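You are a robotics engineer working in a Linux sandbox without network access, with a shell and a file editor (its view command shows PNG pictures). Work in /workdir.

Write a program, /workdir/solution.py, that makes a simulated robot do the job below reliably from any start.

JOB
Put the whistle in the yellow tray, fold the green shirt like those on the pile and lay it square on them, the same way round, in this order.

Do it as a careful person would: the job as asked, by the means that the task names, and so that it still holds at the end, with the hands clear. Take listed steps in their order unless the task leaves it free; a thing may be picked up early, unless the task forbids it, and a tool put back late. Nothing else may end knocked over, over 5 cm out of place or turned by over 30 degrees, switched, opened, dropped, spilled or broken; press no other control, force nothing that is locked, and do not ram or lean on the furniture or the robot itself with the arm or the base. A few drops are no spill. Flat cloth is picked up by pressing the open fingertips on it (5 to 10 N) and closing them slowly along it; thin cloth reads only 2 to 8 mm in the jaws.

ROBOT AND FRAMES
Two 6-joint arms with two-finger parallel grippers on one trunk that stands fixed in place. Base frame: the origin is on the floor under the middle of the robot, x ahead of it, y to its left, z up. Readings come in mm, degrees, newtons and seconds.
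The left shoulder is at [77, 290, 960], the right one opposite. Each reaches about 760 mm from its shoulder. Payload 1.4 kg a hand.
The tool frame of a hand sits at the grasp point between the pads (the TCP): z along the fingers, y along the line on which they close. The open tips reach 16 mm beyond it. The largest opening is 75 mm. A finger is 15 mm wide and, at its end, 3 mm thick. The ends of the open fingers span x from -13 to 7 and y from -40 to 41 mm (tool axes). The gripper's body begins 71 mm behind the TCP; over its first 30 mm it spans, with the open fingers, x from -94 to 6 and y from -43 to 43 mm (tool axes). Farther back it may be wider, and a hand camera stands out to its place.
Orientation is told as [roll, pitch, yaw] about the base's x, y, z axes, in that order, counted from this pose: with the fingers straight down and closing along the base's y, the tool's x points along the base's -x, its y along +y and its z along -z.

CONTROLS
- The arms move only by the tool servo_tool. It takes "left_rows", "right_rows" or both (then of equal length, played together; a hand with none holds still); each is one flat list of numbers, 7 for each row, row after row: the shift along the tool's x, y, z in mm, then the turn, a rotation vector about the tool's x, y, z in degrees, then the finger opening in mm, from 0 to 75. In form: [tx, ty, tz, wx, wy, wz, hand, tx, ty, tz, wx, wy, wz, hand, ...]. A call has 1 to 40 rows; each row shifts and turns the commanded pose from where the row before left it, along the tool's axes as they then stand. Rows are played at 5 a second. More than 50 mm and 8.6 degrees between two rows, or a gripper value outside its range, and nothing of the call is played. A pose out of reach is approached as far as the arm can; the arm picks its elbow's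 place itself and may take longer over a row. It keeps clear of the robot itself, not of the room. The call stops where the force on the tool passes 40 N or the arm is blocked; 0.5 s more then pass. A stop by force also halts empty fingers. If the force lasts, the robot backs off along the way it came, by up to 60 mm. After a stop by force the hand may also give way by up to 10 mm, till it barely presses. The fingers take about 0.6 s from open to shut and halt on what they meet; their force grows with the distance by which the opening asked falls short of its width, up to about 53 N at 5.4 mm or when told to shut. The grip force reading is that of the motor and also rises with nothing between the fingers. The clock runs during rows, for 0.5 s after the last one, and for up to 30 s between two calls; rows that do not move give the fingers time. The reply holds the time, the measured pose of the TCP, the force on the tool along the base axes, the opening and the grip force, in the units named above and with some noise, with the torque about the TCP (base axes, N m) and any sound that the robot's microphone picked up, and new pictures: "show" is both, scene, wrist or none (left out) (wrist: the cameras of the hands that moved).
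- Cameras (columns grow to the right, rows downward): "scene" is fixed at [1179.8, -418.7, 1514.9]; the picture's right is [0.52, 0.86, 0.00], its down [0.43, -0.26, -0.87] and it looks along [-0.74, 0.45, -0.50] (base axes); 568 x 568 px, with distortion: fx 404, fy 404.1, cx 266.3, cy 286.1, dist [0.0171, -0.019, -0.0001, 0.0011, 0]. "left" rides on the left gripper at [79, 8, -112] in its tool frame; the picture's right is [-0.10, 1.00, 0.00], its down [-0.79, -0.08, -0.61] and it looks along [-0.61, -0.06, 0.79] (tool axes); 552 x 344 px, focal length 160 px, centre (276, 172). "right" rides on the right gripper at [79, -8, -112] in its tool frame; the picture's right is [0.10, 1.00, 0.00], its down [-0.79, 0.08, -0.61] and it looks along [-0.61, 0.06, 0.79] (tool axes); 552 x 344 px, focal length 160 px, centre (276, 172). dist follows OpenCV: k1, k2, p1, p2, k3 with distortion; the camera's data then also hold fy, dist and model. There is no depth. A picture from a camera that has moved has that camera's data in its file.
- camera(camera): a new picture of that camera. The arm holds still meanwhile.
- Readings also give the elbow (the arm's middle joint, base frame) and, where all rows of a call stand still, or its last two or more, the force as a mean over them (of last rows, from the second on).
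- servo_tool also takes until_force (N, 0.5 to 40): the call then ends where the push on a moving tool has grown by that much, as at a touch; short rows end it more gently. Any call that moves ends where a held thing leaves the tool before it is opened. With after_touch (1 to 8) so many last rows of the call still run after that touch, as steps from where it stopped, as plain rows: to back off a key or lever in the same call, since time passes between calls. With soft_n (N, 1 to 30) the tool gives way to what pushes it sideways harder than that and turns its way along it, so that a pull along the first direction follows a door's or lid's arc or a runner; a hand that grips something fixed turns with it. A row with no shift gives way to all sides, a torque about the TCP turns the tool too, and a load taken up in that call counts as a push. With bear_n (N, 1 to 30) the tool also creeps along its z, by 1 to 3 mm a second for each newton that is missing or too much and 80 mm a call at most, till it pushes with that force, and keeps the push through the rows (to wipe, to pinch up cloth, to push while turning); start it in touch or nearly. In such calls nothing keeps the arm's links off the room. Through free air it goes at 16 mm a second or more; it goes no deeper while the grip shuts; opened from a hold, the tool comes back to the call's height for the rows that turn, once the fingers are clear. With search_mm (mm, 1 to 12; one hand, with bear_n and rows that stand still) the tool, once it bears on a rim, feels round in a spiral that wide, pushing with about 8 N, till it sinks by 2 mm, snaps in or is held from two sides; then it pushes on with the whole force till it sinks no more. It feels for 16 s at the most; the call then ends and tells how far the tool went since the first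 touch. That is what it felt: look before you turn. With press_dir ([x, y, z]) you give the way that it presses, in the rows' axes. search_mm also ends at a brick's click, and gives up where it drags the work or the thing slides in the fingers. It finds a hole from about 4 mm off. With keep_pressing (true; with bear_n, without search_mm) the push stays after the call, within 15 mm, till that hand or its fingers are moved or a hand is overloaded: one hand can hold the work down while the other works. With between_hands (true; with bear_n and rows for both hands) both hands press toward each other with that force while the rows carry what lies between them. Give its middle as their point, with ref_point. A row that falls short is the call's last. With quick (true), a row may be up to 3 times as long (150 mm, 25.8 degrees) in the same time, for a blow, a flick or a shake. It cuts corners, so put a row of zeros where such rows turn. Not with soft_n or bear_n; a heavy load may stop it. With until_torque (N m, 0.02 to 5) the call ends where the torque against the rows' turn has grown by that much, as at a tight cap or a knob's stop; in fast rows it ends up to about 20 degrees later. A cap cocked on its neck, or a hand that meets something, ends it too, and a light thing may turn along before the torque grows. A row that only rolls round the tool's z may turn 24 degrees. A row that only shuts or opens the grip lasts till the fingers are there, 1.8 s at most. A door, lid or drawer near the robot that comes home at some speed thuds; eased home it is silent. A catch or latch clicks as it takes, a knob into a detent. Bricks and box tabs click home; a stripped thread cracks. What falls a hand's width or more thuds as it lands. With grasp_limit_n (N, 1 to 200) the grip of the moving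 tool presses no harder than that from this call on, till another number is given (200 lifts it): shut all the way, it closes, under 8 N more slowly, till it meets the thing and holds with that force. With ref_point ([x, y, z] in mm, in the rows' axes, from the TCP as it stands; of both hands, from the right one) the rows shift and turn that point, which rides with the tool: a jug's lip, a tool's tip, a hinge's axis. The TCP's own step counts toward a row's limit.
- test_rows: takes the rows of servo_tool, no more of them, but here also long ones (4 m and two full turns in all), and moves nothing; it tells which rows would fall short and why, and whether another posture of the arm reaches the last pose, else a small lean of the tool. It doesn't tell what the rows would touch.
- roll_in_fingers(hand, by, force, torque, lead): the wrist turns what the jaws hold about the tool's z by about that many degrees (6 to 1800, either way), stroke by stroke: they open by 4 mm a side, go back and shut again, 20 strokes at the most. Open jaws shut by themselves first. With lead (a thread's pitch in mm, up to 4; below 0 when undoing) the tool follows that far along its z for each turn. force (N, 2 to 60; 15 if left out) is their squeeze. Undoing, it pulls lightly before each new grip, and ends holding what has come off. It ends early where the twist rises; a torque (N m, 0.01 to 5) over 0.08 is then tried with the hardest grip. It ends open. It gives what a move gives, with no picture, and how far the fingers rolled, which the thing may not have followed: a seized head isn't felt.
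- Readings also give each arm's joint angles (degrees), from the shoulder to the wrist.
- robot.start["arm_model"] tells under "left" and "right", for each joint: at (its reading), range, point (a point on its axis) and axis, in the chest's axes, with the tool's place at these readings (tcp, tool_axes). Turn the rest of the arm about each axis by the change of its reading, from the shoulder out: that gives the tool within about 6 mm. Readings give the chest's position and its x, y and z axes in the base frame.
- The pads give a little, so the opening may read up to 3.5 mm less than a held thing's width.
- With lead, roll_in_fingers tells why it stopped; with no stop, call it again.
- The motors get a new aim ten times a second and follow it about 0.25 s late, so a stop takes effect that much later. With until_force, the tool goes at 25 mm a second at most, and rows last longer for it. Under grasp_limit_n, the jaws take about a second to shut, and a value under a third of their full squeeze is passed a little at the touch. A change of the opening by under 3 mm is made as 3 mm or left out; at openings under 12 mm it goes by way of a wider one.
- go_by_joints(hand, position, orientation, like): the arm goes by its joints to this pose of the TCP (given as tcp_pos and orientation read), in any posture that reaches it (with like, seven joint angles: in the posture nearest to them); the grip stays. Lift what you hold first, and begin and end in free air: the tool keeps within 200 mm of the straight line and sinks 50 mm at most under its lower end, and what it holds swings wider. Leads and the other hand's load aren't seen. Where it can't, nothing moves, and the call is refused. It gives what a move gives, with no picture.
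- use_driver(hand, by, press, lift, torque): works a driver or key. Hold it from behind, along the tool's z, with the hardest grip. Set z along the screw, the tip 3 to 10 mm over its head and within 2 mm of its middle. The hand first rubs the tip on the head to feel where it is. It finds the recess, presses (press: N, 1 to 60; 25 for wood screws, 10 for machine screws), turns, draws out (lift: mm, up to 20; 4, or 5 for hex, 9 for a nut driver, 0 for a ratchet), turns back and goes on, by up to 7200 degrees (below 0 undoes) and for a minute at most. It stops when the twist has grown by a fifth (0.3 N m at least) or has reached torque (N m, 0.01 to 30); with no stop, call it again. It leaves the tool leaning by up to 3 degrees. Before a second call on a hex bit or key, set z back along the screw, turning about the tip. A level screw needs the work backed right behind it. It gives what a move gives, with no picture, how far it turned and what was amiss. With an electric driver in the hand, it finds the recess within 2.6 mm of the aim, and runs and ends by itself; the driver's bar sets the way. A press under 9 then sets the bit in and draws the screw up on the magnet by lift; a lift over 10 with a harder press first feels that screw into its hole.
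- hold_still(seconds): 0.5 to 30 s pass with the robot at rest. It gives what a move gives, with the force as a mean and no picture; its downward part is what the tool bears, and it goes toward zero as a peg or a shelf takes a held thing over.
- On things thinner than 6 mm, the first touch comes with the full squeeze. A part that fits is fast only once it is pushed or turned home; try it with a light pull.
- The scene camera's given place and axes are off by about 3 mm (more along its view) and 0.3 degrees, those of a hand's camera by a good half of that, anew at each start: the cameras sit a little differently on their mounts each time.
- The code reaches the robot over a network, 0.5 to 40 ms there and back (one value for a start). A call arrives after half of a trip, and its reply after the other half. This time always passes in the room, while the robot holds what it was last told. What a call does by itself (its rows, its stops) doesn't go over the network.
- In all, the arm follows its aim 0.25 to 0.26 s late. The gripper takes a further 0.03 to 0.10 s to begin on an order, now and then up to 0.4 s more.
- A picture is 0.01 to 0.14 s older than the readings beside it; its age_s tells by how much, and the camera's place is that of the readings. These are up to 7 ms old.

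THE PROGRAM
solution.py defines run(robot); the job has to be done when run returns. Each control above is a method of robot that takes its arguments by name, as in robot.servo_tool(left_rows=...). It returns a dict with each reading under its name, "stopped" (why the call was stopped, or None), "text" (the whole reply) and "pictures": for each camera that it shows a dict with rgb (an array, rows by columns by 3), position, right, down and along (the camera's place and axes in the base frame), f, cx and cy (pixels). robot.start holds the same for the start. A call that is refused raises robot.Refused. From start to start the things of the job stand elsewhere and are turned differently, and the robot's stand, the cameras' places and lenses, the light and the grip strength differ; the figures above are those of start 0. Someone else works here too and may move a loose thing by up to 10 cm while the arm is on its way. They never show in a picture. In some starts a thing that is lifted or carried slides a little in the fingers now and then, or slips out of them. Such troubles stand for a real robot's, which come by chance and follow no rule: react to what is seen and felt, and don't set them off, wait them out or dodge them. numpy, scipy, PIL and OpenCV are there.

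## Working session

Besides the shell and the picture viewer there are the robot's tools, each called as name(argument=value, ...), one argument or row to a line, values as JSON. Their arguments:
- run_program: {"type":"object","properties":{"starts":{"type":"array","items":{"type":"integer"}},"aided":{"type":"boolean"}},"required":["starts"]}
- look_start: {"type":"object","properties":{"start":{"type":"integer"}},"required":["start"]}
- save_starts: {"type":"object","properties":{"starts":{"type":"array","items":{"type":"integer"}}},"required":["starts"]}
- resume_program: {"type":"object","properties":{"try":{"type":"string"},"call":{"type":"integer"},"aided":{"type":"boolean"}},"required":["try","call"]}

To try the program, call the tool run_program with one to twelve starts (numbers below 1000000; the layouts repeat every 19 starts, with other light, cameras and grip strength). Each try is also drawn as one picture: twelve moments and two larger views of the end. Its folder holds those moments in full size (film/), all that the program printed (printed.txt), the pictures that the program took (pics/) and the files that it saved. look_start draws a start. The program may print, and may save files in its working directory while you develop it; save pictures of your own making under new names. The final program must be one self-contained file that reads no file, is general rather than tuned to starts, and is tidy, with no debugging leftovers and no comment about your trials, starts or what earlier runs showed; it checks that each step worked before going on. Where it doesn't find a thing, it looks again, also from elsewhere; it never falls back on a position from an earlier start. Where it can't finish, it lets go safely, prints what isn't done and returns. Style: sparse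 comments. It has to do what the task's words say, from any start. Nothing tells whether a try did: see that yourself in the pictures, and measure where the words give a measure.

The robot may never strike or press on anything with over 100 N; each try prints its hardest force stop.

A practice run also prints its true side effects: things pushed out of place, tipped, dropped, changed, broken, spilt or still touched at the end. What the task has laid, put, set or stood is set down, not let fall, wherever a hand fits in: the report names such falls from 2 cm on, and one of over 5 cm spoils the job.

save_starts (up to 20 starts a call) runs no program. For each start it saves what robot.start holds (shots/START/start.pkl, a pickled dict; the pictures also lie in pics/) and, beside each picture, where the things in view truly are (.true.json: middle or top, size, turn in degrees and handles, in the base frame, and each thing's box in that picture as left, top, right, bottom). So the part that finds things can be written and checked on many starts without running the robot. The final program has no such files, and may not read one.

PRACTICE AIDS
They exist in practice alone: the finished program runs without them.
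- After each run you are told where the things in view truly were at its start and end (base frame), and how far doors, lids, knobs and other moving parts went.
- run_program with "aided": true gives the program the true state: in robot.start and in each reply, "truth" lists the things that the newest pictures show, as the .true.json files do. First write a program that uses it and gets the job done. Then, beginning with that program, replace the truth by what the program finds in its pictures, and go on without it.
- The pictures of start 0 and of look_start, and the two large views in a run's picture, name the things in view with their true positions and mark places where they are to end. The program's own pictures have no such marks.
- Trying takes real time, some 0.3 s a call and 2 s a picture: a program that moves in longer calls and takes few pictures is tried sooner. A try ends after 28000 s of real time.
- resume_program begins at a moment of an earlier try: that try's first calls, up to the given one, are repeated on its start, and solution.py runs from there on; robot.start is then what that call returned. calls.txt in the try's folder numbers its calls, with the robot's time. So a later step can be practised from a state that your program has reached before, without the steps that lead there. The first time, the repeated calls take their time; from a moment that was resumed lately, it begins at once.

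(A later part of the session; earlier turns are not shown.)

View /workdir/dev/t.png

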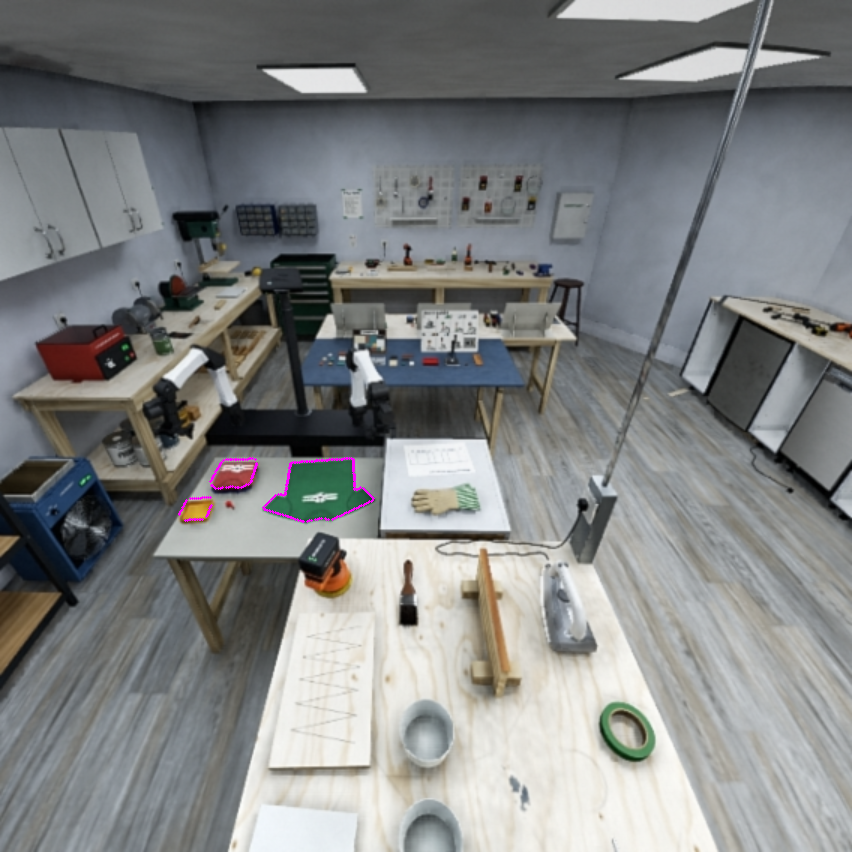

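```bash
cd /workdir/dev; ls -la; cat mk.sh; cat geo.py; cat arms.py
```

```text
total 19968
drwxr-xr-x 2 agent agent    4096 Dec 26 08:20 .
drwxr-xr-x 7 agent agent    4096 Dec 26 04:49 ..
-rw-r--r-- 1 agent agent   11888 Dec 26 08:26 arms.py
-rw-r--r-- 1 agent agent   10985 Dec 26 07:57 arms012.py
-rw-r--r-- 1 agent agent    1423 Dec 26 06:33 avg.py
-rw-r--r-- 1 agent agent    9279 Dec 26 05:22 base.py
-rw-r--r-- 1 agent agent    6822 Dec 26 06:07 bot.py
-rw-r--r-- 1 agent agent    3427 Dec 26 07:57 dbg.py
-rw-r--r-- 1 agent agent     963 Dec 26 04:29 e1.py
-rw-r--r-- 1 agent agent    2242 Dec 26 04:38 e2.py
-rw-r--r-- 1 agent agent    1397 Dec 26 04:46 e3.py
-rw-r--r-- 1 agent agent    1486 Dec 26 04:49 e4.py
-rw-r--r-- 1 agent agent    3582 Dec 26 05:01 e5.py
-rw-r--r-- 1 agent agent    2313 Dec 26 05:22 e6.py
-rw-r--r-- 1 agent agent    2041 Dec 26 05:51 e7.py
-rw-r--r-- 1 agent agent    2289 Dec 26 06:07 e8.py
-rw-r--r-- 1 agent agent    1155 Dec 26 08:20 e9.py
-rw-r--r-- 1 agent agent    2414 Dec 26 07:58 fake.py
-rw-r--r-- 1 agent agent    1201 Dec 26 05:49 feas.py
-rw-r--r-- 1 agent agent    3519 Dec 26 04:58 fitcol.py
-rw-r--r-- 1 agent agent    1427 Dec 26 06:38 geo.py
-rw-r--r-- 1 agent agent    1920 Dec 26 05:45 grid.py
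-rw-r--r-- 1 agent agent   18024 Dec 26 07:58 job.py
-rw-r--r-- 1 agent agent   11371 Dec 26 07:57 job012.py
-rw-r--r-- 1 agent agent    1736 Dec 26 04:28 kin.py
-rw-r--r-- 1 agent agent     725 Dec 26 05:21 lay.py
-rw-r--r-- 1 agent agent    1075 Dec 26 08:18 lib.py
-rw-r--r-- 1 agent agent 3378671 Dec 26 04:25 m0.png
-rw-r--r-- 1 agent agent 3416340 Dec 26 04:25 m1.png
-rw-r--r-- 1 agent agent 3441097 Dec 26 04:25 m2.png
-rw-r--r-- 1 agent agent  550736 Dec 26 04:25 m3.png
-rw-r--r-- 1 agent agent      74 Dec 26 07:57 mk.sh
-rw-r--r-- 1 agent agent    3752 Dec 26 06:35 plan.py
-rw-r--r-- 1 agent agent     690 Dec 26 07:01 res.py
-rw-r--r-- 1 agent agent   10589 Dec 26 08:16 see.py
-rw-r--r-- 1 agent agent    8678 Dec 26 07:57 see012.py
-rw-r--r-- 1 agent agent    1251 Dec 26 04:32 sheet.py
-rw-r--r-- 1 agent agent  978299 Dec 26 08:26 t.png
-rw-r--r-- 1 agent agent 2456560 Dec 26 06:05 t1.png
-rw-r--r-- 1 agent agent 3417005 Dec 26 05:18 t2.png
-rw-r--r-- 1 agent agent 2563472 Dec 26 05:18 t3.png
-rw-r--r-- 1 agent agent    1520 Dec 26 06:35 tcal.py
-rw-r--r-- 1 agent agent    1120 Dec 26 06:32 tilt.py
-rw-r--r-- 1 agent agent     930 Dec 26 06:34 tsee.py
-rw-r--r-- 1 agent agent     372 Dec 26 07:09 twh.py
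-rw-r--r-- 1 agent agent    1090 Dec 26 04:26 util.py
-rw-r--r-- 1 agent agent     932 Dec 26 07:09 var.py
cd /workdir/dev; cat geo.py dbg.py see.py arms.py job.py > ../solution.py
import numpy as np
import cv2
from scipy import ndimage
from scipy.optimize import least_squares, minimize
from scipy.spatial.transform import Rotation

L, R = 'left', 'right'
HANDS = (L, R)
OTHER = {L: R, R: L}
UP = np.array([0, 0, 1.])
DOWNWARD = np.diag([-1., 1, -1])
TABLE, RIM, PILE_TOP = 740, 766, 780


class Trouble(Exception):
    pass


def dot(a, b):
    return (a * b).sum(-1)


def norm(a):
    return np.sqrt(dot(a, a))


def unit(a):
    return a / np.maximum(norm(a), 1e-9)[..., None]


def wrap(a):
    return (a + 180) % 360 - 180


def heading(a):
    return np.array([np.cos(np.radians(a)), np.sin(np.radians(a))])


def bearing(d):
    return np.degrees(np.arctan2(d[1], d[0]))


def matrix(w):
    return Rotation.from_rotvec(w, degrees=True).as_matrix()


def rotvec(m):
    return Rotation.from_matrix(m).as_rotvec(degrees=True)


class Pose:
    """A place and heading on the table: u runs ahead, v to the left."""

    def __init__(self, at, yaw, fit=1.):
        self.at, self.yaw, self.fit = np.array(at, float), float(yaw), fit
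        self.axes = np.array([heading(yaw), heading(yaw + 90)])

    def __call__(self, u, v, z=None):
        p = self.at + np.array([u, v]) @ self.axes
        return p if z is None else np.append(p, z)

    def local(self, p):
        return (p - self.at) @ self.axes.T

    def moved(self, u, v, turn=0):
        return Pose(self(u, v), self.yaw + turn, self.fit)


# ---------------------------------------------------------------- moving
# A hand's attitude is (tilt about x, tilt about y, yaw); its place is that of its fingertips.

BASE = {L: np.array([60, 300., 960]), R: np.array([60, -300., 960])}
RADII = np.array([45, 48, 50, 50, 42, 42, 42, 42, 42, 55, 46, 42, 34, 20, 20, 20, 20, 26, 10, 16, 17.])
PARKED = {L: np.array([300, 430., 930]), R: np.array([300, -440., 930])}
CAMERA = np.array([79, 0, -128.])
TIP = 16


def tool_axes(attitude):
    flat = attitude.reshape(-1, 3)
    return (matrix(flat * [1, 1, 0]) @ matrix(flat * UP) @ DOWNWARD).reshape(*attitude.shape, 3)


def skeleton(base, tip, axes):
    """The places of shoulder, elbow, knuckle and wrist, their common axis, and the wrist's own axis."""
    x, _, z = np.moveaxis(axes, -1, 0)
    wrist = tip - (TIP + 166.3) * z - 44 * x
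    out = unit((wrist - base) * [1, 1, 0])
    side = np.cross(UP, out)
    link = unit(z - dot(z, side)[..., None] * side)
    knuckle, shoulder = wrist - 74 * link, base + 20 * out
    span, along = norm(knuckle - shoulder), unit(knuckle - shoulder)
    foot = (264 ** 2 + span ** 2 - 252.3 ** 2) / (2 * span)
    rise = np.sqrt(np.maximum(264 ** 2 - foot ** 2, 400))
    elbow = shoulder + foot[..., None] * along + rise[..., None] * np.cross(along, side)
    return shoulder, elbow, knuckle, wrist, side, np.cross(link, side)


def sensitivity(hand, tip, axes):
    """Shift and turn of the fingertips for a degree of each joint and a millimetre of the arm's base."""
    *points, side, normal = skeleton(BASE[hand], tip, axes)
    pivots, hinges = np.array([BASE[hand], *points, points[-1]]), np.array([UP, side, side, side, normal, axes[:, 2]])
    return np.block([[np.radians(np.cross(hinges, tip - pivots)).T, np.eye(3)], [hinges.T, np.zeros((3, 3))]])


def posture(base, tip, axes, heaps=()):
    """Spheres that cover the arm, and by how much it exceeds its reach, ranges and clearances."""
    x, y, z = np.moveaxis(axes, -1, 0)
    shoulder, elbow, knuckle, wrist, side, normal = skeleton(base, tip, axes)
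    tcp, span, link = tip - TIP * z, norm(knuckle - shoulder), unit(wrist - knuckle)
    forearm = unit(knuckle - elbow)
    above = np.cross(forearm, side)
    pitch = np.degrees(np.arctan2(-dot(link, above), dot(link, forearm))) - 13.8
    swing = np.degrees(np.arcsin(dot(z, side).clip(-1, 1)))
    roll = np.degrees(np.arctan2(dot(y, normal), -dot(x, normal)))
    root, body = elbow + 42 * above, tcp - 88 * z - 44 * x
    spheres = np.stack([shoulder + (elbow - shoulder) * t for t in (.1, .4, .7, 1)]
                       + [root + (knuckle - root) * t for t in (0, .2, .4, .6, .8)]
                       + [knuckle, wrist, wrist + 68 * normal, wrist + 45 * z]
                       + [body + s * y + t * x for s in (-21, 21) for t in (-32, 32)]
                       + [tcp - 50 * z - 10 * x, tcp, tcp + 79 * x - 112 * z, tcp + 25 * x - 112 * z], -2)
    end = spheres[..., 9:, :]
    crossbar = (np.hypot(np.maximum(end[..., 0] - 170, 0), np.maximum(end[..., 2] - 864, 0)) - RADII[9:]).min(-1)
    post = (norm(spheres[..., 3:, :2]) - RADII[3:]).min(-1)
    own = (norm(spheres[..., :4, None, :] - spheres[..., None, 13:, :]) - RADII[:4, None] - RADII[13:]).min((-1, -2))
    bulk = np.delete(end, [8, 9], -2)
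    height = bulk[..., 2] - TABLE
    for middle, radius, top in heaps:
        height = np.minimum(height, np.maximum(bulk[..., 2] - top, norm(bulk[..., :2] - middle) - radius))
    floor = (height - np.delete(RADII[9:], [8, 9])).min(-1)
    excess = [span - 497, 165 - span, abs(pitch) - 80, abs(swing) - 72, abs(roll) - 108,
              14 - crossbar, 70 - post, 15 - own, 18 - floor]
    return spheres, np.maximum(np.stack(excess, -1), 0)


def gaps(a, b):
    squares = dot(a, a)[..., :, None] + dot(b, b)[..., None, :] - 2 * a @ np.swapaxes(b, -1, -2)
    return np.sqrt(np.maximum(squares, 0)) - RADII[:, None] - RADII


class Arms:
    def __init__(self, robot):
        self.robot, self.reply = robot, robot.start
        self.grip = {h: min(75, self.width(h)) for h in HANDS}
        self.wish = {h: self.attitude(h) for h in HANDS}
        self.heaps, self.gap = [], 32

    def width(self, hand):
        return self.reply[hand + '_gripper_width']

    def axes(self, hand):
        return Rotation.from_euler('xyz', self.reply[hand + '_orientation'], degrees=True).as_matrix() @ DOWNWARD

    def tip(self, hand):
        return np.array(self.reply[hand + '_tcp_pos']) + TIP * self.axes(hand)[:, 2]

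    def attitude(self, hand):
        axes = self.axes(hand)
        tilt = unit(np.cross(-UP, axes[:, 2])) * np.degrees(np.arccos(np.clip(-axes[2, 2], -1, 1)))
        return tilt + UP * bearing(-(matrix(-tilt) @ axes)[:, 0])

    def servo(self, rows, **options):
        flat = {h + '_rows': np.ravel(r).astype(float).tolist() for h, r in rows.items()}
        self.reply = self.robot.servo_tool(**flat, **options)
        self.grip.update({h: r[-1][6] for h, r in rows.items()})
        note(self.reply)  #DBG

    def optimise(self, paths, guess, wish, weight, level=(), smooth=False):
        """Attitudes along fingertip paths that keep the arms within their ranges and apart."""
        hands = list(paths)
        still = {h: posture(h, self.tip(h)[None, None], self.axes(h)[None, None])[0] for h in HANDS if h not in paths}
        start = {h: self.attitude(h) for h in hands}
        nudge = np.vstack([np.zeros(3), .01 * np.eye(3)])[:, None]

        def cost(flat):
            attitudes, spheres, costs = dict(zip(hands, flat.reshape(len(hands), -1, 3))), dict(still), {}
            for h in hands:
                q = attitudes[h] + nudge
                axes = tool_axes(q)
                spheres[h], excess = posture(h, paths[h], axes, self.heaps)
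                costs[h] = dot(excess, excess) + dot(weight[h], (q - wish[h]) ** 2)
                costs[h] += (h in level) * (128 * axes[..., 2, 1]) ** 2
            total, gradient = 0, []
            for h in hands:
                close = .5 * (np.maximum(self.gap - gaps(spheres[h], spheres[OTHER[h]][0]), 0) ** 2).sum((-1, -2))
                total += costs[h][0].sum() + close[0].sum() / len(hands)
                slope = ((costs[h] + close)[1:] - (costs[h] + close)[0]).T / .01
                if smooth:
                    d = np.diff(np.vstack([start[h], attitudes[h]]), axis=0)
                    total += .1 * (d * d).sum()
                    slope += .2 * d
                    slope[:-1] -= .2 * d[1:]
                gradient.append(slope)
            return total, np.ravel(gradient)

        result = minimize(cost, np.ravel([guess[h] for h in hands]), jac=True, method='L-BFGS-B',
                          options={'maxiter': 80, 'ftol': 1e-4})
        return dict(zip(hands, result.x.reshape(len(hands), -1, 3))), result.fun

    def settle(self, places, wish, level=(), firm=.02, seeds=6):
        """The cost and attitudes nearest to the wished ones with which the hands can stand at these places."""
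        random, found = np.random.default_rng(0), []
        paths = {h: np.array([p]) for h, p in places.items()}
        weight = {h: np.array([.01, .01, firm if h in level else .02]) for h in places}
        for i in range(seeds):
            guess = {h: wish[h] + (random.normal(0, [25, 25, 12]) if i else (self.attitude(h) - wish[h]) * [1, 1, 0])
                     for h in places}
            q, cost = self.optimise(paths, guess, wish, weight, level)
            cost += .001 * sum(norm(q[h][0] - self.attitude(h)) ** 2 for h in places)
            found.append((cost, {h: q[h][0] for h in places}))
        return min(found, key=lambda f: f[0])

    def plan(self, ways, wish, end, step):
        corners = {h: np.vstack([self.tip(h), *way]) for h, way in ways.items()}
        lengths = np.max([norm(np.diff(c, axis=0)) for c in corners.values()], 0)
        counts = np.maximum(1, np.ceil(lengths / step)).astype(int)
        last = end
        if len(end) < len(ways):
            last = {**self.settle({h: c[-1] for h, c in corners.items()}, wish, seeds=1)[1], **end}
        turning = slice(max(1, len(counts) - bool(end)))
        counts[0] += max(0, int(max(norm(last[h] - self.attitude(h)) for h in ways) / 8) - counts[turning].sum())
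        t = np.concatenate([i + np.arange(1, n + 1) / n for i, n in enumerate(counts)])
        ramp = np.minimum(1, np.arange(1, len(t) + 1) / counts[turning].sum())[:, None]
        paths = {h: np.stack([np.interp(t, np.arange(len(c)), k) for k in c.T], 1) for h, c in corners.items()}
        guess = {h: self.attitude(h) + ramp * (last[h] - self.attitude(h)) for h in ways}
        wishes = {h: guess[h] if h in end else self.wish[h] + ramp * (wish[h] - self.wish[h]) for h in ways}
        weight = {h: np.tile([.01, .01, .02], (len(t), 1)) for h in ways}
        for h in end:
            weight[h][-1] = 10
        return t, paths, self.optimise(paths, guess, wishes, weight, smooth=True)[0]

    def rows(self, paths, attitudes, grip):
        poses = {h: [(self.tip(h), self.axes(h)), *zip(paths[h], tool_axes(attitudes[h]))] for h in paths}
        rows = {h: [] for h in paths}
        for i in range(min(map(len, paths.values()))):
            steps = {}
            for h in paths:
                (a, axes), (b, to) = poses[h][i:i + 2]
                steps[h] = b - a - TIP * (to - axes)[:, 2], rotvec(axes.T @ to), axes
            n = 1 + int(max(max(norm(shift) / 48.5, norm(turn) / 8.3) for shift, turn, _ in steps.values()))
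            for h, (shift, turn, axes) in steps.items():
                rows[h] += [[*shift @ axes @ matrix(turn * k / n) / n, *turn / n, grip.get(h, self.grip[h])]
                            for k in range(n)]
        return rows

    def play(self, rows, show=None):
        count = min(map(len, rows.values()))
        for i in range(0, count, 40):
            self.servo({h: r[i:i + 40] for h, r in rows.items()}, **({'show': show} if show and i + 40 >= count else {}))
            if self.reply['stopped']:
                return False
        return True

    def move(self, ways, wish=None, end=None, grip=None, step=25, show=None):
        """Takes the fingertips through the points of ways, leaning the hands as little from wish as need be."""
        end = end or {}
        wish = {**self.wish, **end, **(wish or {})}
        for self.gap in (32, 45, 58):
            t, paths, attitudes = self.plan(ways, wish, end, step)
            check_plan(self, paths, attitudes)  #DBG
            if self.play(self.rows(paths, attitudes, grip or {}), show):
                self.wish, self.gap = wish, 32
                return
            done = min(int(t[sum(norm(paths[h] - self.tip(h)) for h in ways).argmin()]), int(t[-1]) - 1)
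            ways = {h: way[done:] for h, way in ways.items()}
        self.gap = 32
        raise Trouble('a move was stopped: ' + self.reply['stopped'])

    def fingers(self, hands, openings, **options):
        self.servo({h: [[0, 0, 0, 0, 0, 0, w] for w in openings] for h in hands}, **options)

    def let_go(self, hands, opening, then):
        """Opens, draws the fingers back along themselves, and opens further on the way up."""
        self.fingers(hands, [opening / 2, opening, opening])
        self.move({h: [self.tip(h) - 28 * self.axes(h)[:, 2] + 6 * UP] for h in hands}, step=15)
        middle = np.mean([self.tip(h) for h in hands], 0)
        self.move({h: [self.tip(h) - 15 * self.axes(h)[:, 2] + 60 * UP + 15 * unit(self.tip(h) - middle) * (h == L)]
                   for h in hands}, grip={h: then for h in hands})

    def rise(self, hand):
        return np.append(self.tip(hand)[:2], max(self.tip(hand)[2], 890))

    def park(self, hands=HANDS, **options):
        self.move({h: [self.rise(h), PARKED[h]] for h in hands}, end={h: np.zeros(3) for h in hands},
                  grip={h: 75 for h in hands}, step=48, **options)
```

```bash
cd /workdir/dev; cat see.py
```

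```text
# ---------------------------------------------------------------- seeing

CELL = 2.
GRID = np.dstack(np.meshgrid(np.arange(80, 780, CELL), np.arange(-500, 620, CELL), indexing='ij'))


def mirrored(half, shift=0):
    return np.array(half + [(u, -v) for u, v in half[::-1]]) + [0, shift]


def emblem(u=0, v=0):
    ball = 31 * heading(np.arange(0, 360, 20)).T
    return [p + [u, v] for p in (ball, mirrored([(6, 73), (20, 73)]), mirrored([(-20, 73), (-6, 73)]))]


class Model:
    """A coloured outline with pale cut-outs at height z; its sides narrow by taper over their depth."""

    def __init__(self, colour, z, least_fit, solid, cut=(), depth=0, taper=0):
        self.colour, self.z, self.least_fit = colour, z, least_fit
        self.solid, self.cut, self.depth, self.taper = solid, cut, depth, taper

    def kernel(self, yaw, foot):
        n = int((max(norm(p).max() for p in self.solid) + norm(foot)) / CELL) + 15
        mask, axes = np.zeros((2 * n + 1, 2 * n + 1), np.uint8), Pose((0, 0), yaw).axes
        solid = [(1 - t * self.taper) * p @ axes + t * foot for p in self.solid for t in np.linspace(0, 1, 1 + self.depth // 3)]
        for polygons, value in ((solid, 255), ([p @ axes for p in self.cut], 0)):
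            for p in polygons:
                cv2.fillPoly(mask, [np.int32((p / CELL + n)[:, ::-1] * 16)], value, cv2.LINE_AA, 4)
        mask = np.float32(mask) / 255
        k = mask - cv2.GaussianBlur(mask, (0, 0), 5)
        return k / (k * (2 * mask - 1)).sum()

    def match(self, score, yaws, near=None, foot=np.zeros(2)):
        """foot: how far the thing's foot appears shifted against its top."""
        def best(yaw):
            fit = cv2.filter2D(score, -1, self.kernel(yaw, foot), borderType=cv2.BORDER_CONSTANT)
            if near is not None:
                fit[norm(GRID - near) > 150] = -1
            i = np.unravel_index(fit.argmax(), fit.shape)
            return Pose(GRID[i], yaw, float(fit[i]))

        pose, step = max(map(best, yaws), key=lambda p: p.fit), yaws[1] - yaws[0]
        while step > 1:
            step /= 2
            pose = max(pose, best(pose.yaw - step), best(pose.yaw + step), key=lambda p: p.fit)
        return pose

    def outline(self, pose, eye):
        """Points of the silhouette as seen from the eye, and their outward normals."""
        corners = pose.at + self.solid[0] @ pose.axes
        sense = np.sign(cv2.contourArea(np.float32(corners), True))
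        points, normals = [], []
        for a, b in zip(corners, np.roll(corners, -1, 0)):
            d = unit(b - a)
            normal = sense * np.array([d[1], -d[0]])
            for t in np.arange(8, norm(b - a) - 4, 8):
                top = a + t * d
                foot = top + self.taper * (pose.at - top)
                outer = normal @ (foot - top + (eye[:2] - foot) * self.depth / (eye[2] - self.z + self.depth)) > 0
                points.append([*foot, self.z - self.depth] if outer else [*top, self.z])
                normals.append(normal)
        return np.array(points), np.array(normals)


# The shirt's origin is the middle of its emblem, and u runs toward the collar.
SHIRT = Model('green', TABLE + 3, .4,
              [mirrored([(-252, 150), (-20, 150), (-38, 186), (48, 234), (147, 50), (134, 20)])], emblem())
PILE = Model('red', PILE_TOP - 1, .2,
             [mirrored([(-91, 70), (-80, 80), (70, 86), (100, 50), (90, 20)], -4)], emblem(-41, -4), depth=12)
TRAY = Model('yellow', RIM, .35, [mirrored([(-54, 47), (-47, 54), (47, 54), (54, 47)])], depth=26, taper=.17)
EMBLEM = Model('pale', None, .3, emblem())


def blobs(mask):
    labels, _ = ndimage.label(mask)
    return [labels == i + 1 for i in np.argsort(-np.bincount(labels.ravel())[1:])[:8]]


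class View:
    """A picture, laid out as maps of level planes. error: the camera's shift and turn."""

    def __init__(self, picture, error=np.zeros(6)):
        self.picture = picture
        self.correct(error)
        rgb = self.plane(TABLE)[(abs(GRID - [440, 50]) < [240, 350]).all(-1)]
        grey = rgb[(rgb.min(1) > .72 * rgb.max(1)) & (rgb.max(1) > 90)]
        self.white = np.median(grey, 0) if len(grey) > 200 else np.full(3, 200, np.float32)

    def correct(self, error):
        p = self.picture
        self.error, self.eye = error, p['position'] + error[:3]
        self.axes = np.array([p['right'], p['down'], p['along']]) @ matrix(error[3:]).T

    def pixels(self, points):
        p = self.picture
        x, y, z = np.moveaxis((points - self.eye) @ self.axes.T, -1, 0)
        x, y = x / np.maximum(z, 1), y / np.maximum(z, 1)
        k1, k2, p1, p2, k3 = p.get('dist', np.zeros(5))
        r = np.minimum(x * x + y * y, 3)
        k = 1 + k1 * r + k2 * r ** 2 + k3 * r ** 3
        x, y = x * k + 2 * p1 * x * y + p2 * (r + 2 * x * x), y * k + p1 * (r + 2 * y * y) + 2 * p2 * x * y
        return np.float32(np.stack([p['f'] * x + p['cx'], p.get('fy', p['f']) * y + p['cy']], -1).clip(-99, 9999))

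    def plane(self, z):
        pixels = self.pixels(np.dstack([GRID, np.full(GRID.shape[:2], z)]))
        return np.float32(cv2.remap(np.ascontiguousarray(self.picture['rgb']), pixels, None, cv2.INTER_CUBIC))

    def colours(self, z):
        def over(a, b, half):
            return np.clip((a - b) / (a + b + .06) / half - .5, 0, 1)

        r, g, b = np.moveaxis(cv2.GaussianBlur(self.plane(z), (0, 0), .6) / self.white, -1, 0)
        maps = {'green': np.minimum(over(g, r, .15), over(g, b, .06)),
                'red': over(r, g, .18) * (r - g > 2 * (g - b)),
                'pink': over(r, g, .09) * (r - g > 2 * (g - b)),
                'yellow': over(g, b, .22) * (g - b > .9 * (r - g)) * (r > .95 * g),
                'blue': np.minimum(over(b, r, .15), over(b, g, .1))}
        maps['pale'] = (1 - np.max([m for k, m in maps.items() if k != 'pink'], 0)) * np.clip(g / .2 - 1.3, 0, 1)
        return {name: np.float32(m) for name, m in maps.items()}

    def moved_to(self, p, z, to):
        """Where a point seen at height z lies if it is truly at another height."""
        return p + (self.eye[:2] - p) * (to - z) / (self.eye[2] - z)

    def find(self, model, near=None):
        maps = self.colours(model.z)
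        score = maps[model.colour] - maps['pale'] - maps['blue']
        pose = model.match(score, np.arange(0, 90, 15) if model is TRAY else np.arange(-56, 57, 7), near)
        if model.depth:
            foot = self.moved_to(pose.at, model.z - model.depth, model.z) - pose.at
            pose = model.match(score, pose.yaw + np.arange(-8, 9, 4), pose.at, foot)
        return pose if pose.fit > model.least_fit else None

    def emblem(self, z, guess):
        maps = self.colours(z)
        inside = ndimage.binary_fill_holes(ndimage.binary_closing(maps['green'] > .5, iterations=6))
        pose = EMBLEM.match(maps['pale'] * inside - maps['green'], guess.yaw + np.arange(-40, 41, 8), guess.at)
        return pose if pose.fit > EMBLEM.least_fit else None

    def edges(self, z, frame, across, along):
        """The shirt's near and far edges at each v of across, and its right and left edges at each u of along."""
        green = ndimage.binary_opening(self.colours(z)['green'] > .5, iterations=2)
        u, v = frame.local(GRID[green & (norm(GRID - frame.at) < 300)]).T

        def spans(a, b, places):
            strips = [a[abs(b - at) < 6] for at in places]
            return np.array([(s.min(), s.max()) if len(s) else (0, 0) for s in strips]).T

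        return (*spans(u, v, across), *spans(v, u, along))

    def whistle(self, pile, near=None):
        """The middle of its barrel, headed along the mouthpiece."""
        z, found = TABLE + 14, []
        maps = self.colours(z)
        ground = np.minimum(1, maps['pale'] + maps['yellow'] + maps['green'])
        free = GRID[..., 0] > 170
        for level in (PILE_TOP, PILE_TOP - 16):
            free &= (abs(pile.local(self.moved_to(GRID, z, level))) > [104, 96]).any(-1)
        for blob in blobs(ndimage.binary_closing(maps['pink'] > .5, iterations=2) & free):
            cells, depth = GRID[blob], ndimage.distance_transform_edt(blob)
            middle, area = cells.mean(0), len(cells) * CELL ** 2
            if not 400 < area < 3500 or depth.max() * CELL < 7 or (near is not None and norm(middle - near) > 130):
                continue
            around = ndimage.binary_dilation(blob, iterations=7) & ~blob
            fit = maps['red'][blob].mean() * ground[around].mean() * np.exp(-np.log(area / 1100) ** 2 / 2)
            barrel = GRID[depth > depth.max() - .8].mean(0)
            axis = np.linalg.eigh(np.cov(cells.T))[1][:, 1]
            axis = axis if axis @ (middle - barrel) > 0 else -axis
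            found.append(Pose(barrel, bearing(axis), fit))
        return max((p for p in found if p.fit > .2), key=lambda p: p.fit, default=None)

    def calibrate(self, marks):
        """Moves the camera till the outlines of known things fall on their edges; gives how many points agree."""
        def misfit(error):
            self.correct(error)
            d = rays @ self.axes
            hit = self.eye + d * ((points[:, 2] - self.eye[2]) / d[:, 2])[:, None]
            return np.r_[dot((hit - points)[:, :2], normals) / 2, error / [12, 12, 6, 4, 4, 4]]

        for reach in (44, 24, 12, 6):
            t, found = np.arange(-reach - 6, reach + 7.), []
            for model, pose in marks.items():
                maps = self.colours(model.z)
                true, n = model.outline(pose, self.eye)
                p = self.moved_to(true[:, :2], true[:, 2:], model.z)
                cells = np.moveaxis((p[:, None] + t[:, None] * n[:, None] - GRID[0, 0]) / CELL, -1, 0)
                inner, outer = (ndimage.uniform_filter1d(ndimage.map_coordinates(m, cells, order=1), 7)
                                for m in (maps[model.colour], maps['pale'] + maps['blue']))
                step, s = inner[:, :-6] * outer[:, 6:], t[3:-3]
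                edge = np.c_[p + s[(step * (1 - .3 * abs(s) / reach)).argmax(1), None] * n, np.full(len(p), model.z)]
                found.append(np.c_[(edge - self.eye) @ self.axes.T, true, n][step.max(1) > .5])
            rays, points, normals = np.split(np.vstack(found), [3, 6], 1)
            result = least_squares(misfit, self.error, loss='cauchy', f_scale=reach / 6)
            self.correct(result.x)
        return int((abs(result.fun[:-6]) < 2).sum())

    def true_place(self, point):
        """Where a point that rides with this camera truly is, given its reading."""
        return self.eye + matrix(self.error[3:]) @ (point - self.picture['position'])
```

```bash
cd /workdir/dev; cat job.py
```

```text
# ---------------------------------------------------------------- the job

HALF_LINE, HALF_GRIP = -52, 130
SIDE_LINE, SIDE_GRIPS = 92, {R: -34, L: 91}
PILE_SIZE = np.array([199, 180])
RIGHT_EDGE = -95
CLEAR_OF_TRUNK = 180
THINGS = {'green shirt': SHIRT, 'pile': PILE, 'tray': TRAY}


class Job:
    def __init__(self, robot):
        self.robot, self.arms = robot, Arms(robot)
        self.camera_error = {camera: np.zeros(6) for camera in ('scene', L, R)}
        self.map = {}

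    # ------------------------------------------------------------ looking

    def view(self, camera):
        reply = self.robot.camera(camera=camera)
        keep(reply, camera, self.arms)  #DBG
        return View(reply['pictures'][camera], self.camera_error[camera])

    def look_down(self, stations):
        """Views of the hands' cameras from these places and attitudes; a hand without one is parked."""
        ways, end = {}, {h: np.zeros(3) for h in HANDS}
        for h in HANDS:
            tip = PARKED[h]
            if h in stations:
                eye, end[h] = stations[h]
                tip = eye - tool_axes(end[h]) @ CAMERA
            ways[h] = [self.arms.rise(h), tip - 25 * UP, tip]
        self.arms.move(ways, end=end, grip={L: 75, R: 75}, step=45)
        return {h: self.view(h) for h in stations}

    def looks(self):
        """Ever more views of the table: from the scene camera, then from above."""
        self.arms.park()
        yield self.view('scene')
        for h, x, y in ((R, 330, -170), (L, 300, 170), (R, 230, -230)):
            view = self.look_down({h: (np.array([x, y, 1110.]), np.zeros(3))})[h]
            yield self.view('scene')
            if self.map:
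                view.calibrate(self.map)
            yield view

    def survey(self, *names):
        missing = list(names)
        for name in names:
            self.map.pop(THINGS[name], None)
        for view in self.looks():
            for name in list(missing):
                pose = view.find(THINGS[name])
                if pose:
                    self.map[THINGS[name]] = pose
                    missing.remove(name)
            if not missing:
                self.arms.heaps = [(self.map[PILE].at, 120, PILE_TOP), (self.map[TRAY].at, 70, RIM)]
                return
            log('MISSING', missing)  #DBG
        raise Trouble('not found: ' + ', '.join(missing))

    def was_moved(self, model, by=10):
        """Puts the map right if the scene camera shows plainly that the thing lies elsewhere now."""
        old = self.map[model]
        new = self.view('scene').find(model, old.at)
        log('again', model.colour, old, new)  #DBG
        if new is None or new.fit < .6 * old.fit or norm(new.at - old.at) < by:
            return False
        log('MOVED')  #DBG
        self.map[model] = new
        return True

    def calibrate(self):
        """Ties the scene camera and the hands' cameras to the arms' readings."""
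        self.survey(*THINGS)
        for _ in range(3):
            before, pile = dict(self.map), self.map[PILE]
            self.fold = Pose((315, max(pile.at[1] + 250, 70)), 30)
            self.stations = {L: (self.fold(-35, 0, 1090), np.array([*-6 * heading(120), 30])),
                             R: (pile(0, -72, 1135), np.array([*-12 * pile.axes[1], pile.yaw + 90]))}
            views = self.look_down(self.stations)
            tips = {h: self.arms.tip(h) for h in HANDS}
            self.survey(*THINGS)
            if all(norm(self.map[model].at - pose.at) < 12 for model, pose in before.items()):
                break
        views = {h: view for h, view in views.items() if view.calibrate(self.map) > 50}
        if not views:
            raise Trouble('the hands\' cameras do not show what the scene camera shows')
        shift = np.mean([tips[h] - view.true_place(tips[h]) for h, view in views.items()], 0)[:2]
        log('calib', *[v.error for v in views.values()], shift)  #DBG
        for camera in self.camera_error:
            error = views[camera].error if camera in views else self.camera_error[camera]
            self.camera_error[camera] = error + np.r_[shift, 0, 0, 0, 0]
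        for pose in self.map.values():
            pose.at = pose.at + shift

    # ------------------------------------------------------------ whistle

    def find_whistle(self):
        """Its pose, and whether it lies in the tray."""
        for view in self.looks():
            whistle, tray = view.whistle(self.map[PILE]), view.find(TRAY, self.map[TRAY].at)
            log('whistle', whistle, 'tray', tray)  #DBG
            if whistle and tray:
                self.map[TRAY] = tray
                return whistle, abs(tray.local(whistle(12, 0))).max() < 36
        raise Trouble('the whistle was not found')

    def strain(self, hand, at, yaws, pitches):
        """The attitudes for each yaw and pitch, and how far they exceed what the arm can do at this place."""
        yaw, pitch = np.meshgrid(yaws, pitches, indexing='ij')
        attitudes = np.dstack([*pitch * heading(yaw + 90), yaw])
        tip = np.append(at + 12 * unit(at - BASE[hand][:2]), TABLE + 6)
        excess = posture(hand, tip, tool_axes(attitudes), self.arms.heaps)[1]
        return attitudes, dot(excess, excess) + .002 * wrap(yaw - bearing(at - BASE[hand][:2])) ** 2

    def whistle_grasp(self, whistle):
        """A hand and its attitudes at whistle and tray, with one pitch, so that the whistle stays level."""
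        turns = np.array([0, 180, -20, 20, 160, 200, 90, -90])
        awkward = np.array([0, 0, 25, 25, 25, 25, 120, 120])[:, None]
        pitches, options = np.arange(-46, 47, 2), []
        for h in HANDS:
            picks, pick_cost = self.strain(h, whistle.at, wrap(whistle.yaw + turns), pitches)
            drops, drop_cost = self.strain(h, self.map[TRAY].at, np.arange(-150, 151, 10), pitches)
            swing = picks[:, None, :, 2] - drops[:, :, 2]
            cost = (pick_cost + awkward + .02 * pitches ** 2)[:, None] + drop_cost + .004 * swing ** 2
            i, j, k = np.unravel_index(cost.argmin(), cost.shape)
            options.append((cost.min(), h, picks[i, k], drops[j, k], abs(turns[i]) == 90))
        log('grasp', *min(options, key=lambda o: o[0]))  #DBG
        return min(options, key=lambda o: o[0])[1:]

    def close_look(self, hand, whistle):
        """The hand's camera is sure across its line of sight, the map along it."""
        view = View(self.robot.camera(camera=hand)['pictures'][hand])
        seen = view.whistle(self.map[PILE], whistle.at)
        log('seen', seen)  #DBG
        if seen is None or norm(seen.at - whistle.at) > 50:
            return None
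        ray = (seen.at - view.eye[:2]) / (view.eye[2] - TABLE - 14)
        at = seen.at - 1.5 * ray * (ray @ (seen.at - whistle.at)) / (1 + 1.5 * ray @ ray)
        return Pose(at, seen.yaw) if norm(at - whistle.at) < 30 else None

    def move_whistle(self, whistle):
        """One try; it ends early, with open fingers, if the whistle has been moved or is lost."""
        arms = self.arms
        for _ in range(2):
            h, pick, drop, lengthwise = self.whistle_grasp(whistle)
            arms.move({h: [arms.rise(h), whistle(0, 0, 880), whistle(0, 0, TABLE + 50)],
                       OTHER[h]: [arms.rise(OTHER[h])] + [PARKED[OTHER[h]]] * 2},
                      end={h: pick, OTHER[h]: np.zeros(3)}, grip={h: 75 if lengthwise else 58}, step=45)
            planned, whistle = whistle, self.close_look(h, whistle)
            if whistle is None:
                return
            if abs(wrap(2 * (whistle.yaw - planned.yaw))) < 60:
                break
        spot = whistle.moved(9 * lengthwise, 0)
        arms.move({h: [spot(0, 0, TABLE + z) for z in (45, 25, 6)]}, end={h: pick}, step=15)
        arms.fingers([h], [0] * 3, grasp_limit_n=25)
        level = arms.tip(h)[2]
        log('grasped', arms.tip(h), arms.width(h))  #DBG
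        if arms.width(h) > 3:
            arms.move({h: [arms.tip(h) + 46 * UP]}, end={h: pick})
        for _ in range(3):
            if arms.width(h) < 3:
                break
            target = Pose(self.map[TRAY].at, whistle.yaw + drop[2] - pick[2]).moved(-8, 0)
            arms.move({h: [target(0, 0, level + 46)] * 2}, end={h: drop}, step=30)
            if not self.was_moved(TRAY) and arms.width(h) > 3:
                arms.move({h: [target(0, 0, level + 5)]}, end={h: drop}, step=15)
                break
        log('placed', arms.tip(h), arms.width(h))  #DBG
        opening = min(75, max(40, arms.width(h) + 22))
        arms.let_go([h], opening, opening)
        arms.fingers([h], [75], grasp_limit_n=200)

    def put_whistle(self):
        for _ in range(8):
            whistle, in_tray = self.find_whistle()
            if in_tray:
                return
            self.move_whistle(whistle)
        raise Trouble('the whistle would not stay in the tray')

    # ------------------------------------------------------------ shirt

    def pinch(self, hand, at, yaw, opening, force, least):
        """Presses the open fingertips on the cloth and shuts them, till they hold at least this much."""
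        arms, other = self.arms, OTHER[hand]
        spot = np.append(at, TABLE + 3)
        places, wish = {hand: spot}, dict(arms.wish)
        if arms.grip[other] == 0:
            places[other] = np.append(arms.tip(other)[:2], TABLE + 16)
        else:
            places[other] = np.array([340, 1.45 * BASE[other][1], 920])
        options = [arms.settle(places, {**wish, hand: a * UP}, [hand])
                   for a in (wrap(yaw), wrap(yaw + 180)) if abs(wrap(a - bearing(at - BASE[hand][:2]))) < 140]
        end = min(options, key=lambda o: o[0])[1]
        arms.move({hand: [spot + 110 * UP, spot + 45 * UP], other: [places[other]] * 2},
                  end=end, grip={hand: opening}, step=40)
        arms.wish[other] = wish[other]
        down = (arms.axes(hand).T @ -UP).tolist()
        for attempt in range(4):
            if attempt:
                opening, force = opening + 4, force + 1
                arms.fingers([hand], [opening] * 3)
            arms.move({hand: [spot + 25 * UP, spot + 10 * UP]}, end={hand: end[hand]}, grip={hand: opening})
            arms.fingers([hand], [opening] * (8 + 4 * attempt), bear_n=force, press_dir=down)
            arms.fingers([hand], [*range(opening - 4, 11, -4), 0, 0, 0], bear_n=force, press_dir=down)
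            arms.fingers([hand], [0])
            log('pinch', hand, arms.tip(hand) - spot, arms.attitude(hand), 'w', arms.width(hand))  #DBG
            if arms.width(hand) > (least if attempt < 2 else 1):
                return
        raise Trouble('the fingers did not get hold of the shirt')

    def carry(self, *points, turn=0, lean=None, step=20):
        """Takes both hands through the points, each a place for either hand."""
        wish = {h: w + turn * UP for h, w in self.arms.wish.items()}
        for h in lean or ():
            wish[h][:2] = lean[h]
        self.arms.move({h: [p[h] for p in points] for h in HANDS}, wish, step=step)
        if min(map(self.arms.width, HANDS)) < .8:
            raise Trouble('the shirt slipped out of the fingers')

    def fold_in_half(self):
        """Lifts the shirt across its middle and lays it down with the lower half underneath."""
        def pair(pose, u, height):
            return {L: pose(u, HALF_GRIP, TABLE + height), R: pose(u, -HALF_GRIP, TABLE + height)}

        self.survey(*THINGS)
        for attempt in range(3):
            line = self.map[SHIRT].moved(HALF_LINE, 0)
            self.pinch(R, line(0, -HALF_GRIP), line.yaw + 90, 45, 7, 1.5)
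            if attempt == 2 or not self.was_moved(SHIRT, 15):
                break
            self.arms.let_go([R], 44, 75)
            self.survey('green shirt')
        self.pinch(L, line(0, HALF_GRIP), line.yaw + 90, 45, 7, 1.5)
        del self.map[SHIRT]
        self.carry(pair(line, -10, 60), pair(line, -20, 225), pair(self.fold, 215, 215),
                   turn=self.fold.yaw - line.yaw, lean={L: (0, 0), R: (0, 0)})
        self.carry(*[pair(self.fold, u, z) for u, z in ((205, 190), (175, 150), (90, 70), (30, 32), (0, 12))], step=15)
        log('release', *[self.arms.width(h) for h in HANDS])  #DBG
        self.arms.let_go(HANDS, 44, 75)

    def find_half(self):
        """The emblem of the half-folded shirt, and the u of its fold."""
        view = self.look_down({L: self.stations[L]})[L]
        half = view.emblem(TABLE + 15, self.fold.moved(50, 0))
        if half is None:
            raise Trouble('the emblem of the half-folded shirt was not found')
        near, far, _, _ = view.edges(TABLE + 12, half, (-80, -40, 0, 40, 80), ())
        shot(view, half, TABLE + 12, 'half', (150, 260), at=(40, 0))  #DBG
        log('half', half, near, far)  #DBG
        if not 160 < np.median(far - near) < 225:
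            raise Trouble('the shirt did not fold in half')
        return half, np.median(near)

    def packet_error(self, view, goal):
        """How far the held packet's middle lies ahead of the goal's, and its right edge left of its place."""
        near, far, right, _ = view.edges(PILE_TOP + 22, goal, (-65, -45, -25, -5), (-40, -10, 20, 50))
        log('edges', near, far, right)  #DBG
        near, far, right = np.median([near, far, right], 1)
        return np.array([(near + far) / 2 * (165 < far - near < 240), (right - RIGHT_EDGE) * (-140 < right < -55)])

    def lay_on_pile(self, half, fold_u):
        """Lifts the shirt by its left fold line and lays it on the pile to and fro, so that both sides go under."""
        arms = self.arms
        grips = {R: SIDE_GRIPS[R] + np.clip(fold_u + 55, -10, 15), L: SIDE_GRIPS[L]}

        def line(pose, v, z):
            return {h: pose(u, v, z) for h, u in grips.items()}

        def goal():
            pile = self.map[PILE]
            arms.heaps = [(pile.at, 140, PILE_TOP + 20), (self.map[TRAY].at, 70, RIM)]
            return pile.moved(max(0, CLEAR_OF_TRUNK - min(pile(-96, v)[0] for v in (-75, 75))), 0)

        def path(*points):
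            frame = goal().moved(ahead, 0, -3)
            return [line(frame, v, PILE_TOP + z) for v, z in points]

        self.was_moved(PILE)
        for h, least in ((R, 3), (L, 5)):
            self.pinch(h, half(grips[h], SIDE_LINE), half.yaw, 55, 10, least)
        self.carry(line(half, 80, TABLE + 60), line(half, 20, TABLE + 220), line(half, 0, TABLE + 350),
                   lean={L: (0, 0), R: (0, 0)})
        ahead, slack, turn = -48 - (fold_u + 55) / 2, 0, goal().yaw - 3 - half.yaw
        lean = {h: -42 * heading(goal().yaw - 3) for h in HANDS}
        for attempt in range(3):
            lift = [(26, 110), (0, 230)] if attempt else []
            self.carry(*path(*lift, (78 + slack, 335)), turn=turn, lean={h: .6 * t for h, t in lean.items()})
            turn = 0
            if not attempt and self.was_moved(PILE, 15):
                self.carry(*path((78 + slack, 335)))
            arms.fingers(HANDS, [0] * 3)
            self.carry(*path((-22 + slack, 225), (-81 + slack / 2, 180 - slack / 2)), step=12)
            self.carry(*path((-40 + slack / 2, 136 - slack / 3), (13, 72), (48, 45), (73, 27)), lean=lean, step=12)
            view = self.view('scene')
            error = self.packet_error(view, goal())
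            shot(view, self.map[PILE], PILE_TOP + 22, 'lay%d' % attempt, box=True)  #DBG
            [self.view(h) for h in HANDS if not attempt]  #DBG
            log('lay', attempt, error, *[arms.width(h) for h in HANDS]); report(self.robot.camera(camera='scene') if 0 else _K[-1 - 2 * (not attempt)][1], self)  #DBG
            if attempt and (abs(error) < [7, 9]).all():
                break
            ahead -= np.clip(error[0], -25, 25)
            slack = np.clip(slack - 1.5 * error[1], -30, 30)
        arms.let_go(HANDS, 44, 75)

    def check_pile(self):
        pile = self.map[PILE]
        view = self.look_down({R: self.stations[R]})[R]
        near, far, right, left = view.edges(PILE_TOP + 18, pile, range(-60, 61, 10), range(-60, 61, 10))
        low, high = np.array([near.min(), right.min()]), np.array([far.max(), left.max()])
        top = view.emblem(PILE_TOP + 30, pile.moved(-42, 0))
        shot(view, pile, PILE_TOP + 18, 'end', box=True)  #DBG
        log('end', low, high, high - low, top and (pile.local(top.at), top.yaw - pile.yaw))  #DBG
        if abs(np.array([low + PILE_SIZE / 2, high - PILE_SIZE / 2, high - low - PILE_SIZE])).max() > 25:
            raise Trouble('its edges are not within 25 mm of the pile\'s')
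        if top is None or abs(top.yaw - pile.yaw) > 15 or abs(pile.local(top.at)[1] - (low + high)[1] / 2) > 25:
            raise Trouble('its front does not lie in the middle on top')

    def put_shirt(self):
        self.fold_in_half()
        self.lay_on_pile(*self.find_half())
        self.check_pile()

    def withdraw(self):
        """Sets down whatever is still held and parks the hands."""
        arms = self.arms
        held = [h for h in HANDS if arms.grip[h] == 0]
        try:
            if held:
                tops = {h: max([TABLE] + [top for middle, radius, top in arms.heaps
                                          if norm(arms.tip(h)[:2] - middle) < radius + 20]) for h in held}
                arms.move({h: [np.append(arms.tip(h)[:2], min(arms.tip(h)[2], tops[h] + 20))] for h in held}, step=15)
                arms.let_go(held, 50, 75)
            arms.park()
        except (Trouble, self.robot.Refused):
            arms.fingers(HANDS, [75] * 4)


def run(robot):
    job = Job(robot)
    todo = ['put the whistle in the yellow tray', 'fold the green shirt and lay it square on the pile']
    try:
        job.calibrate()
        log('map', *job.map.values()); compare(job)  #DBG
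        job.put_whistle()
        todo.pop(0)
        job.put_shirt()
    except (Trouble, robot.Refused) as trouble:
        print(f'Not done: {"; ".join(todo)} ({trouble})')
        log('NOT DONE', trouble)  #DBG
    job.withdraw()
    finale(job)  #DBG
```

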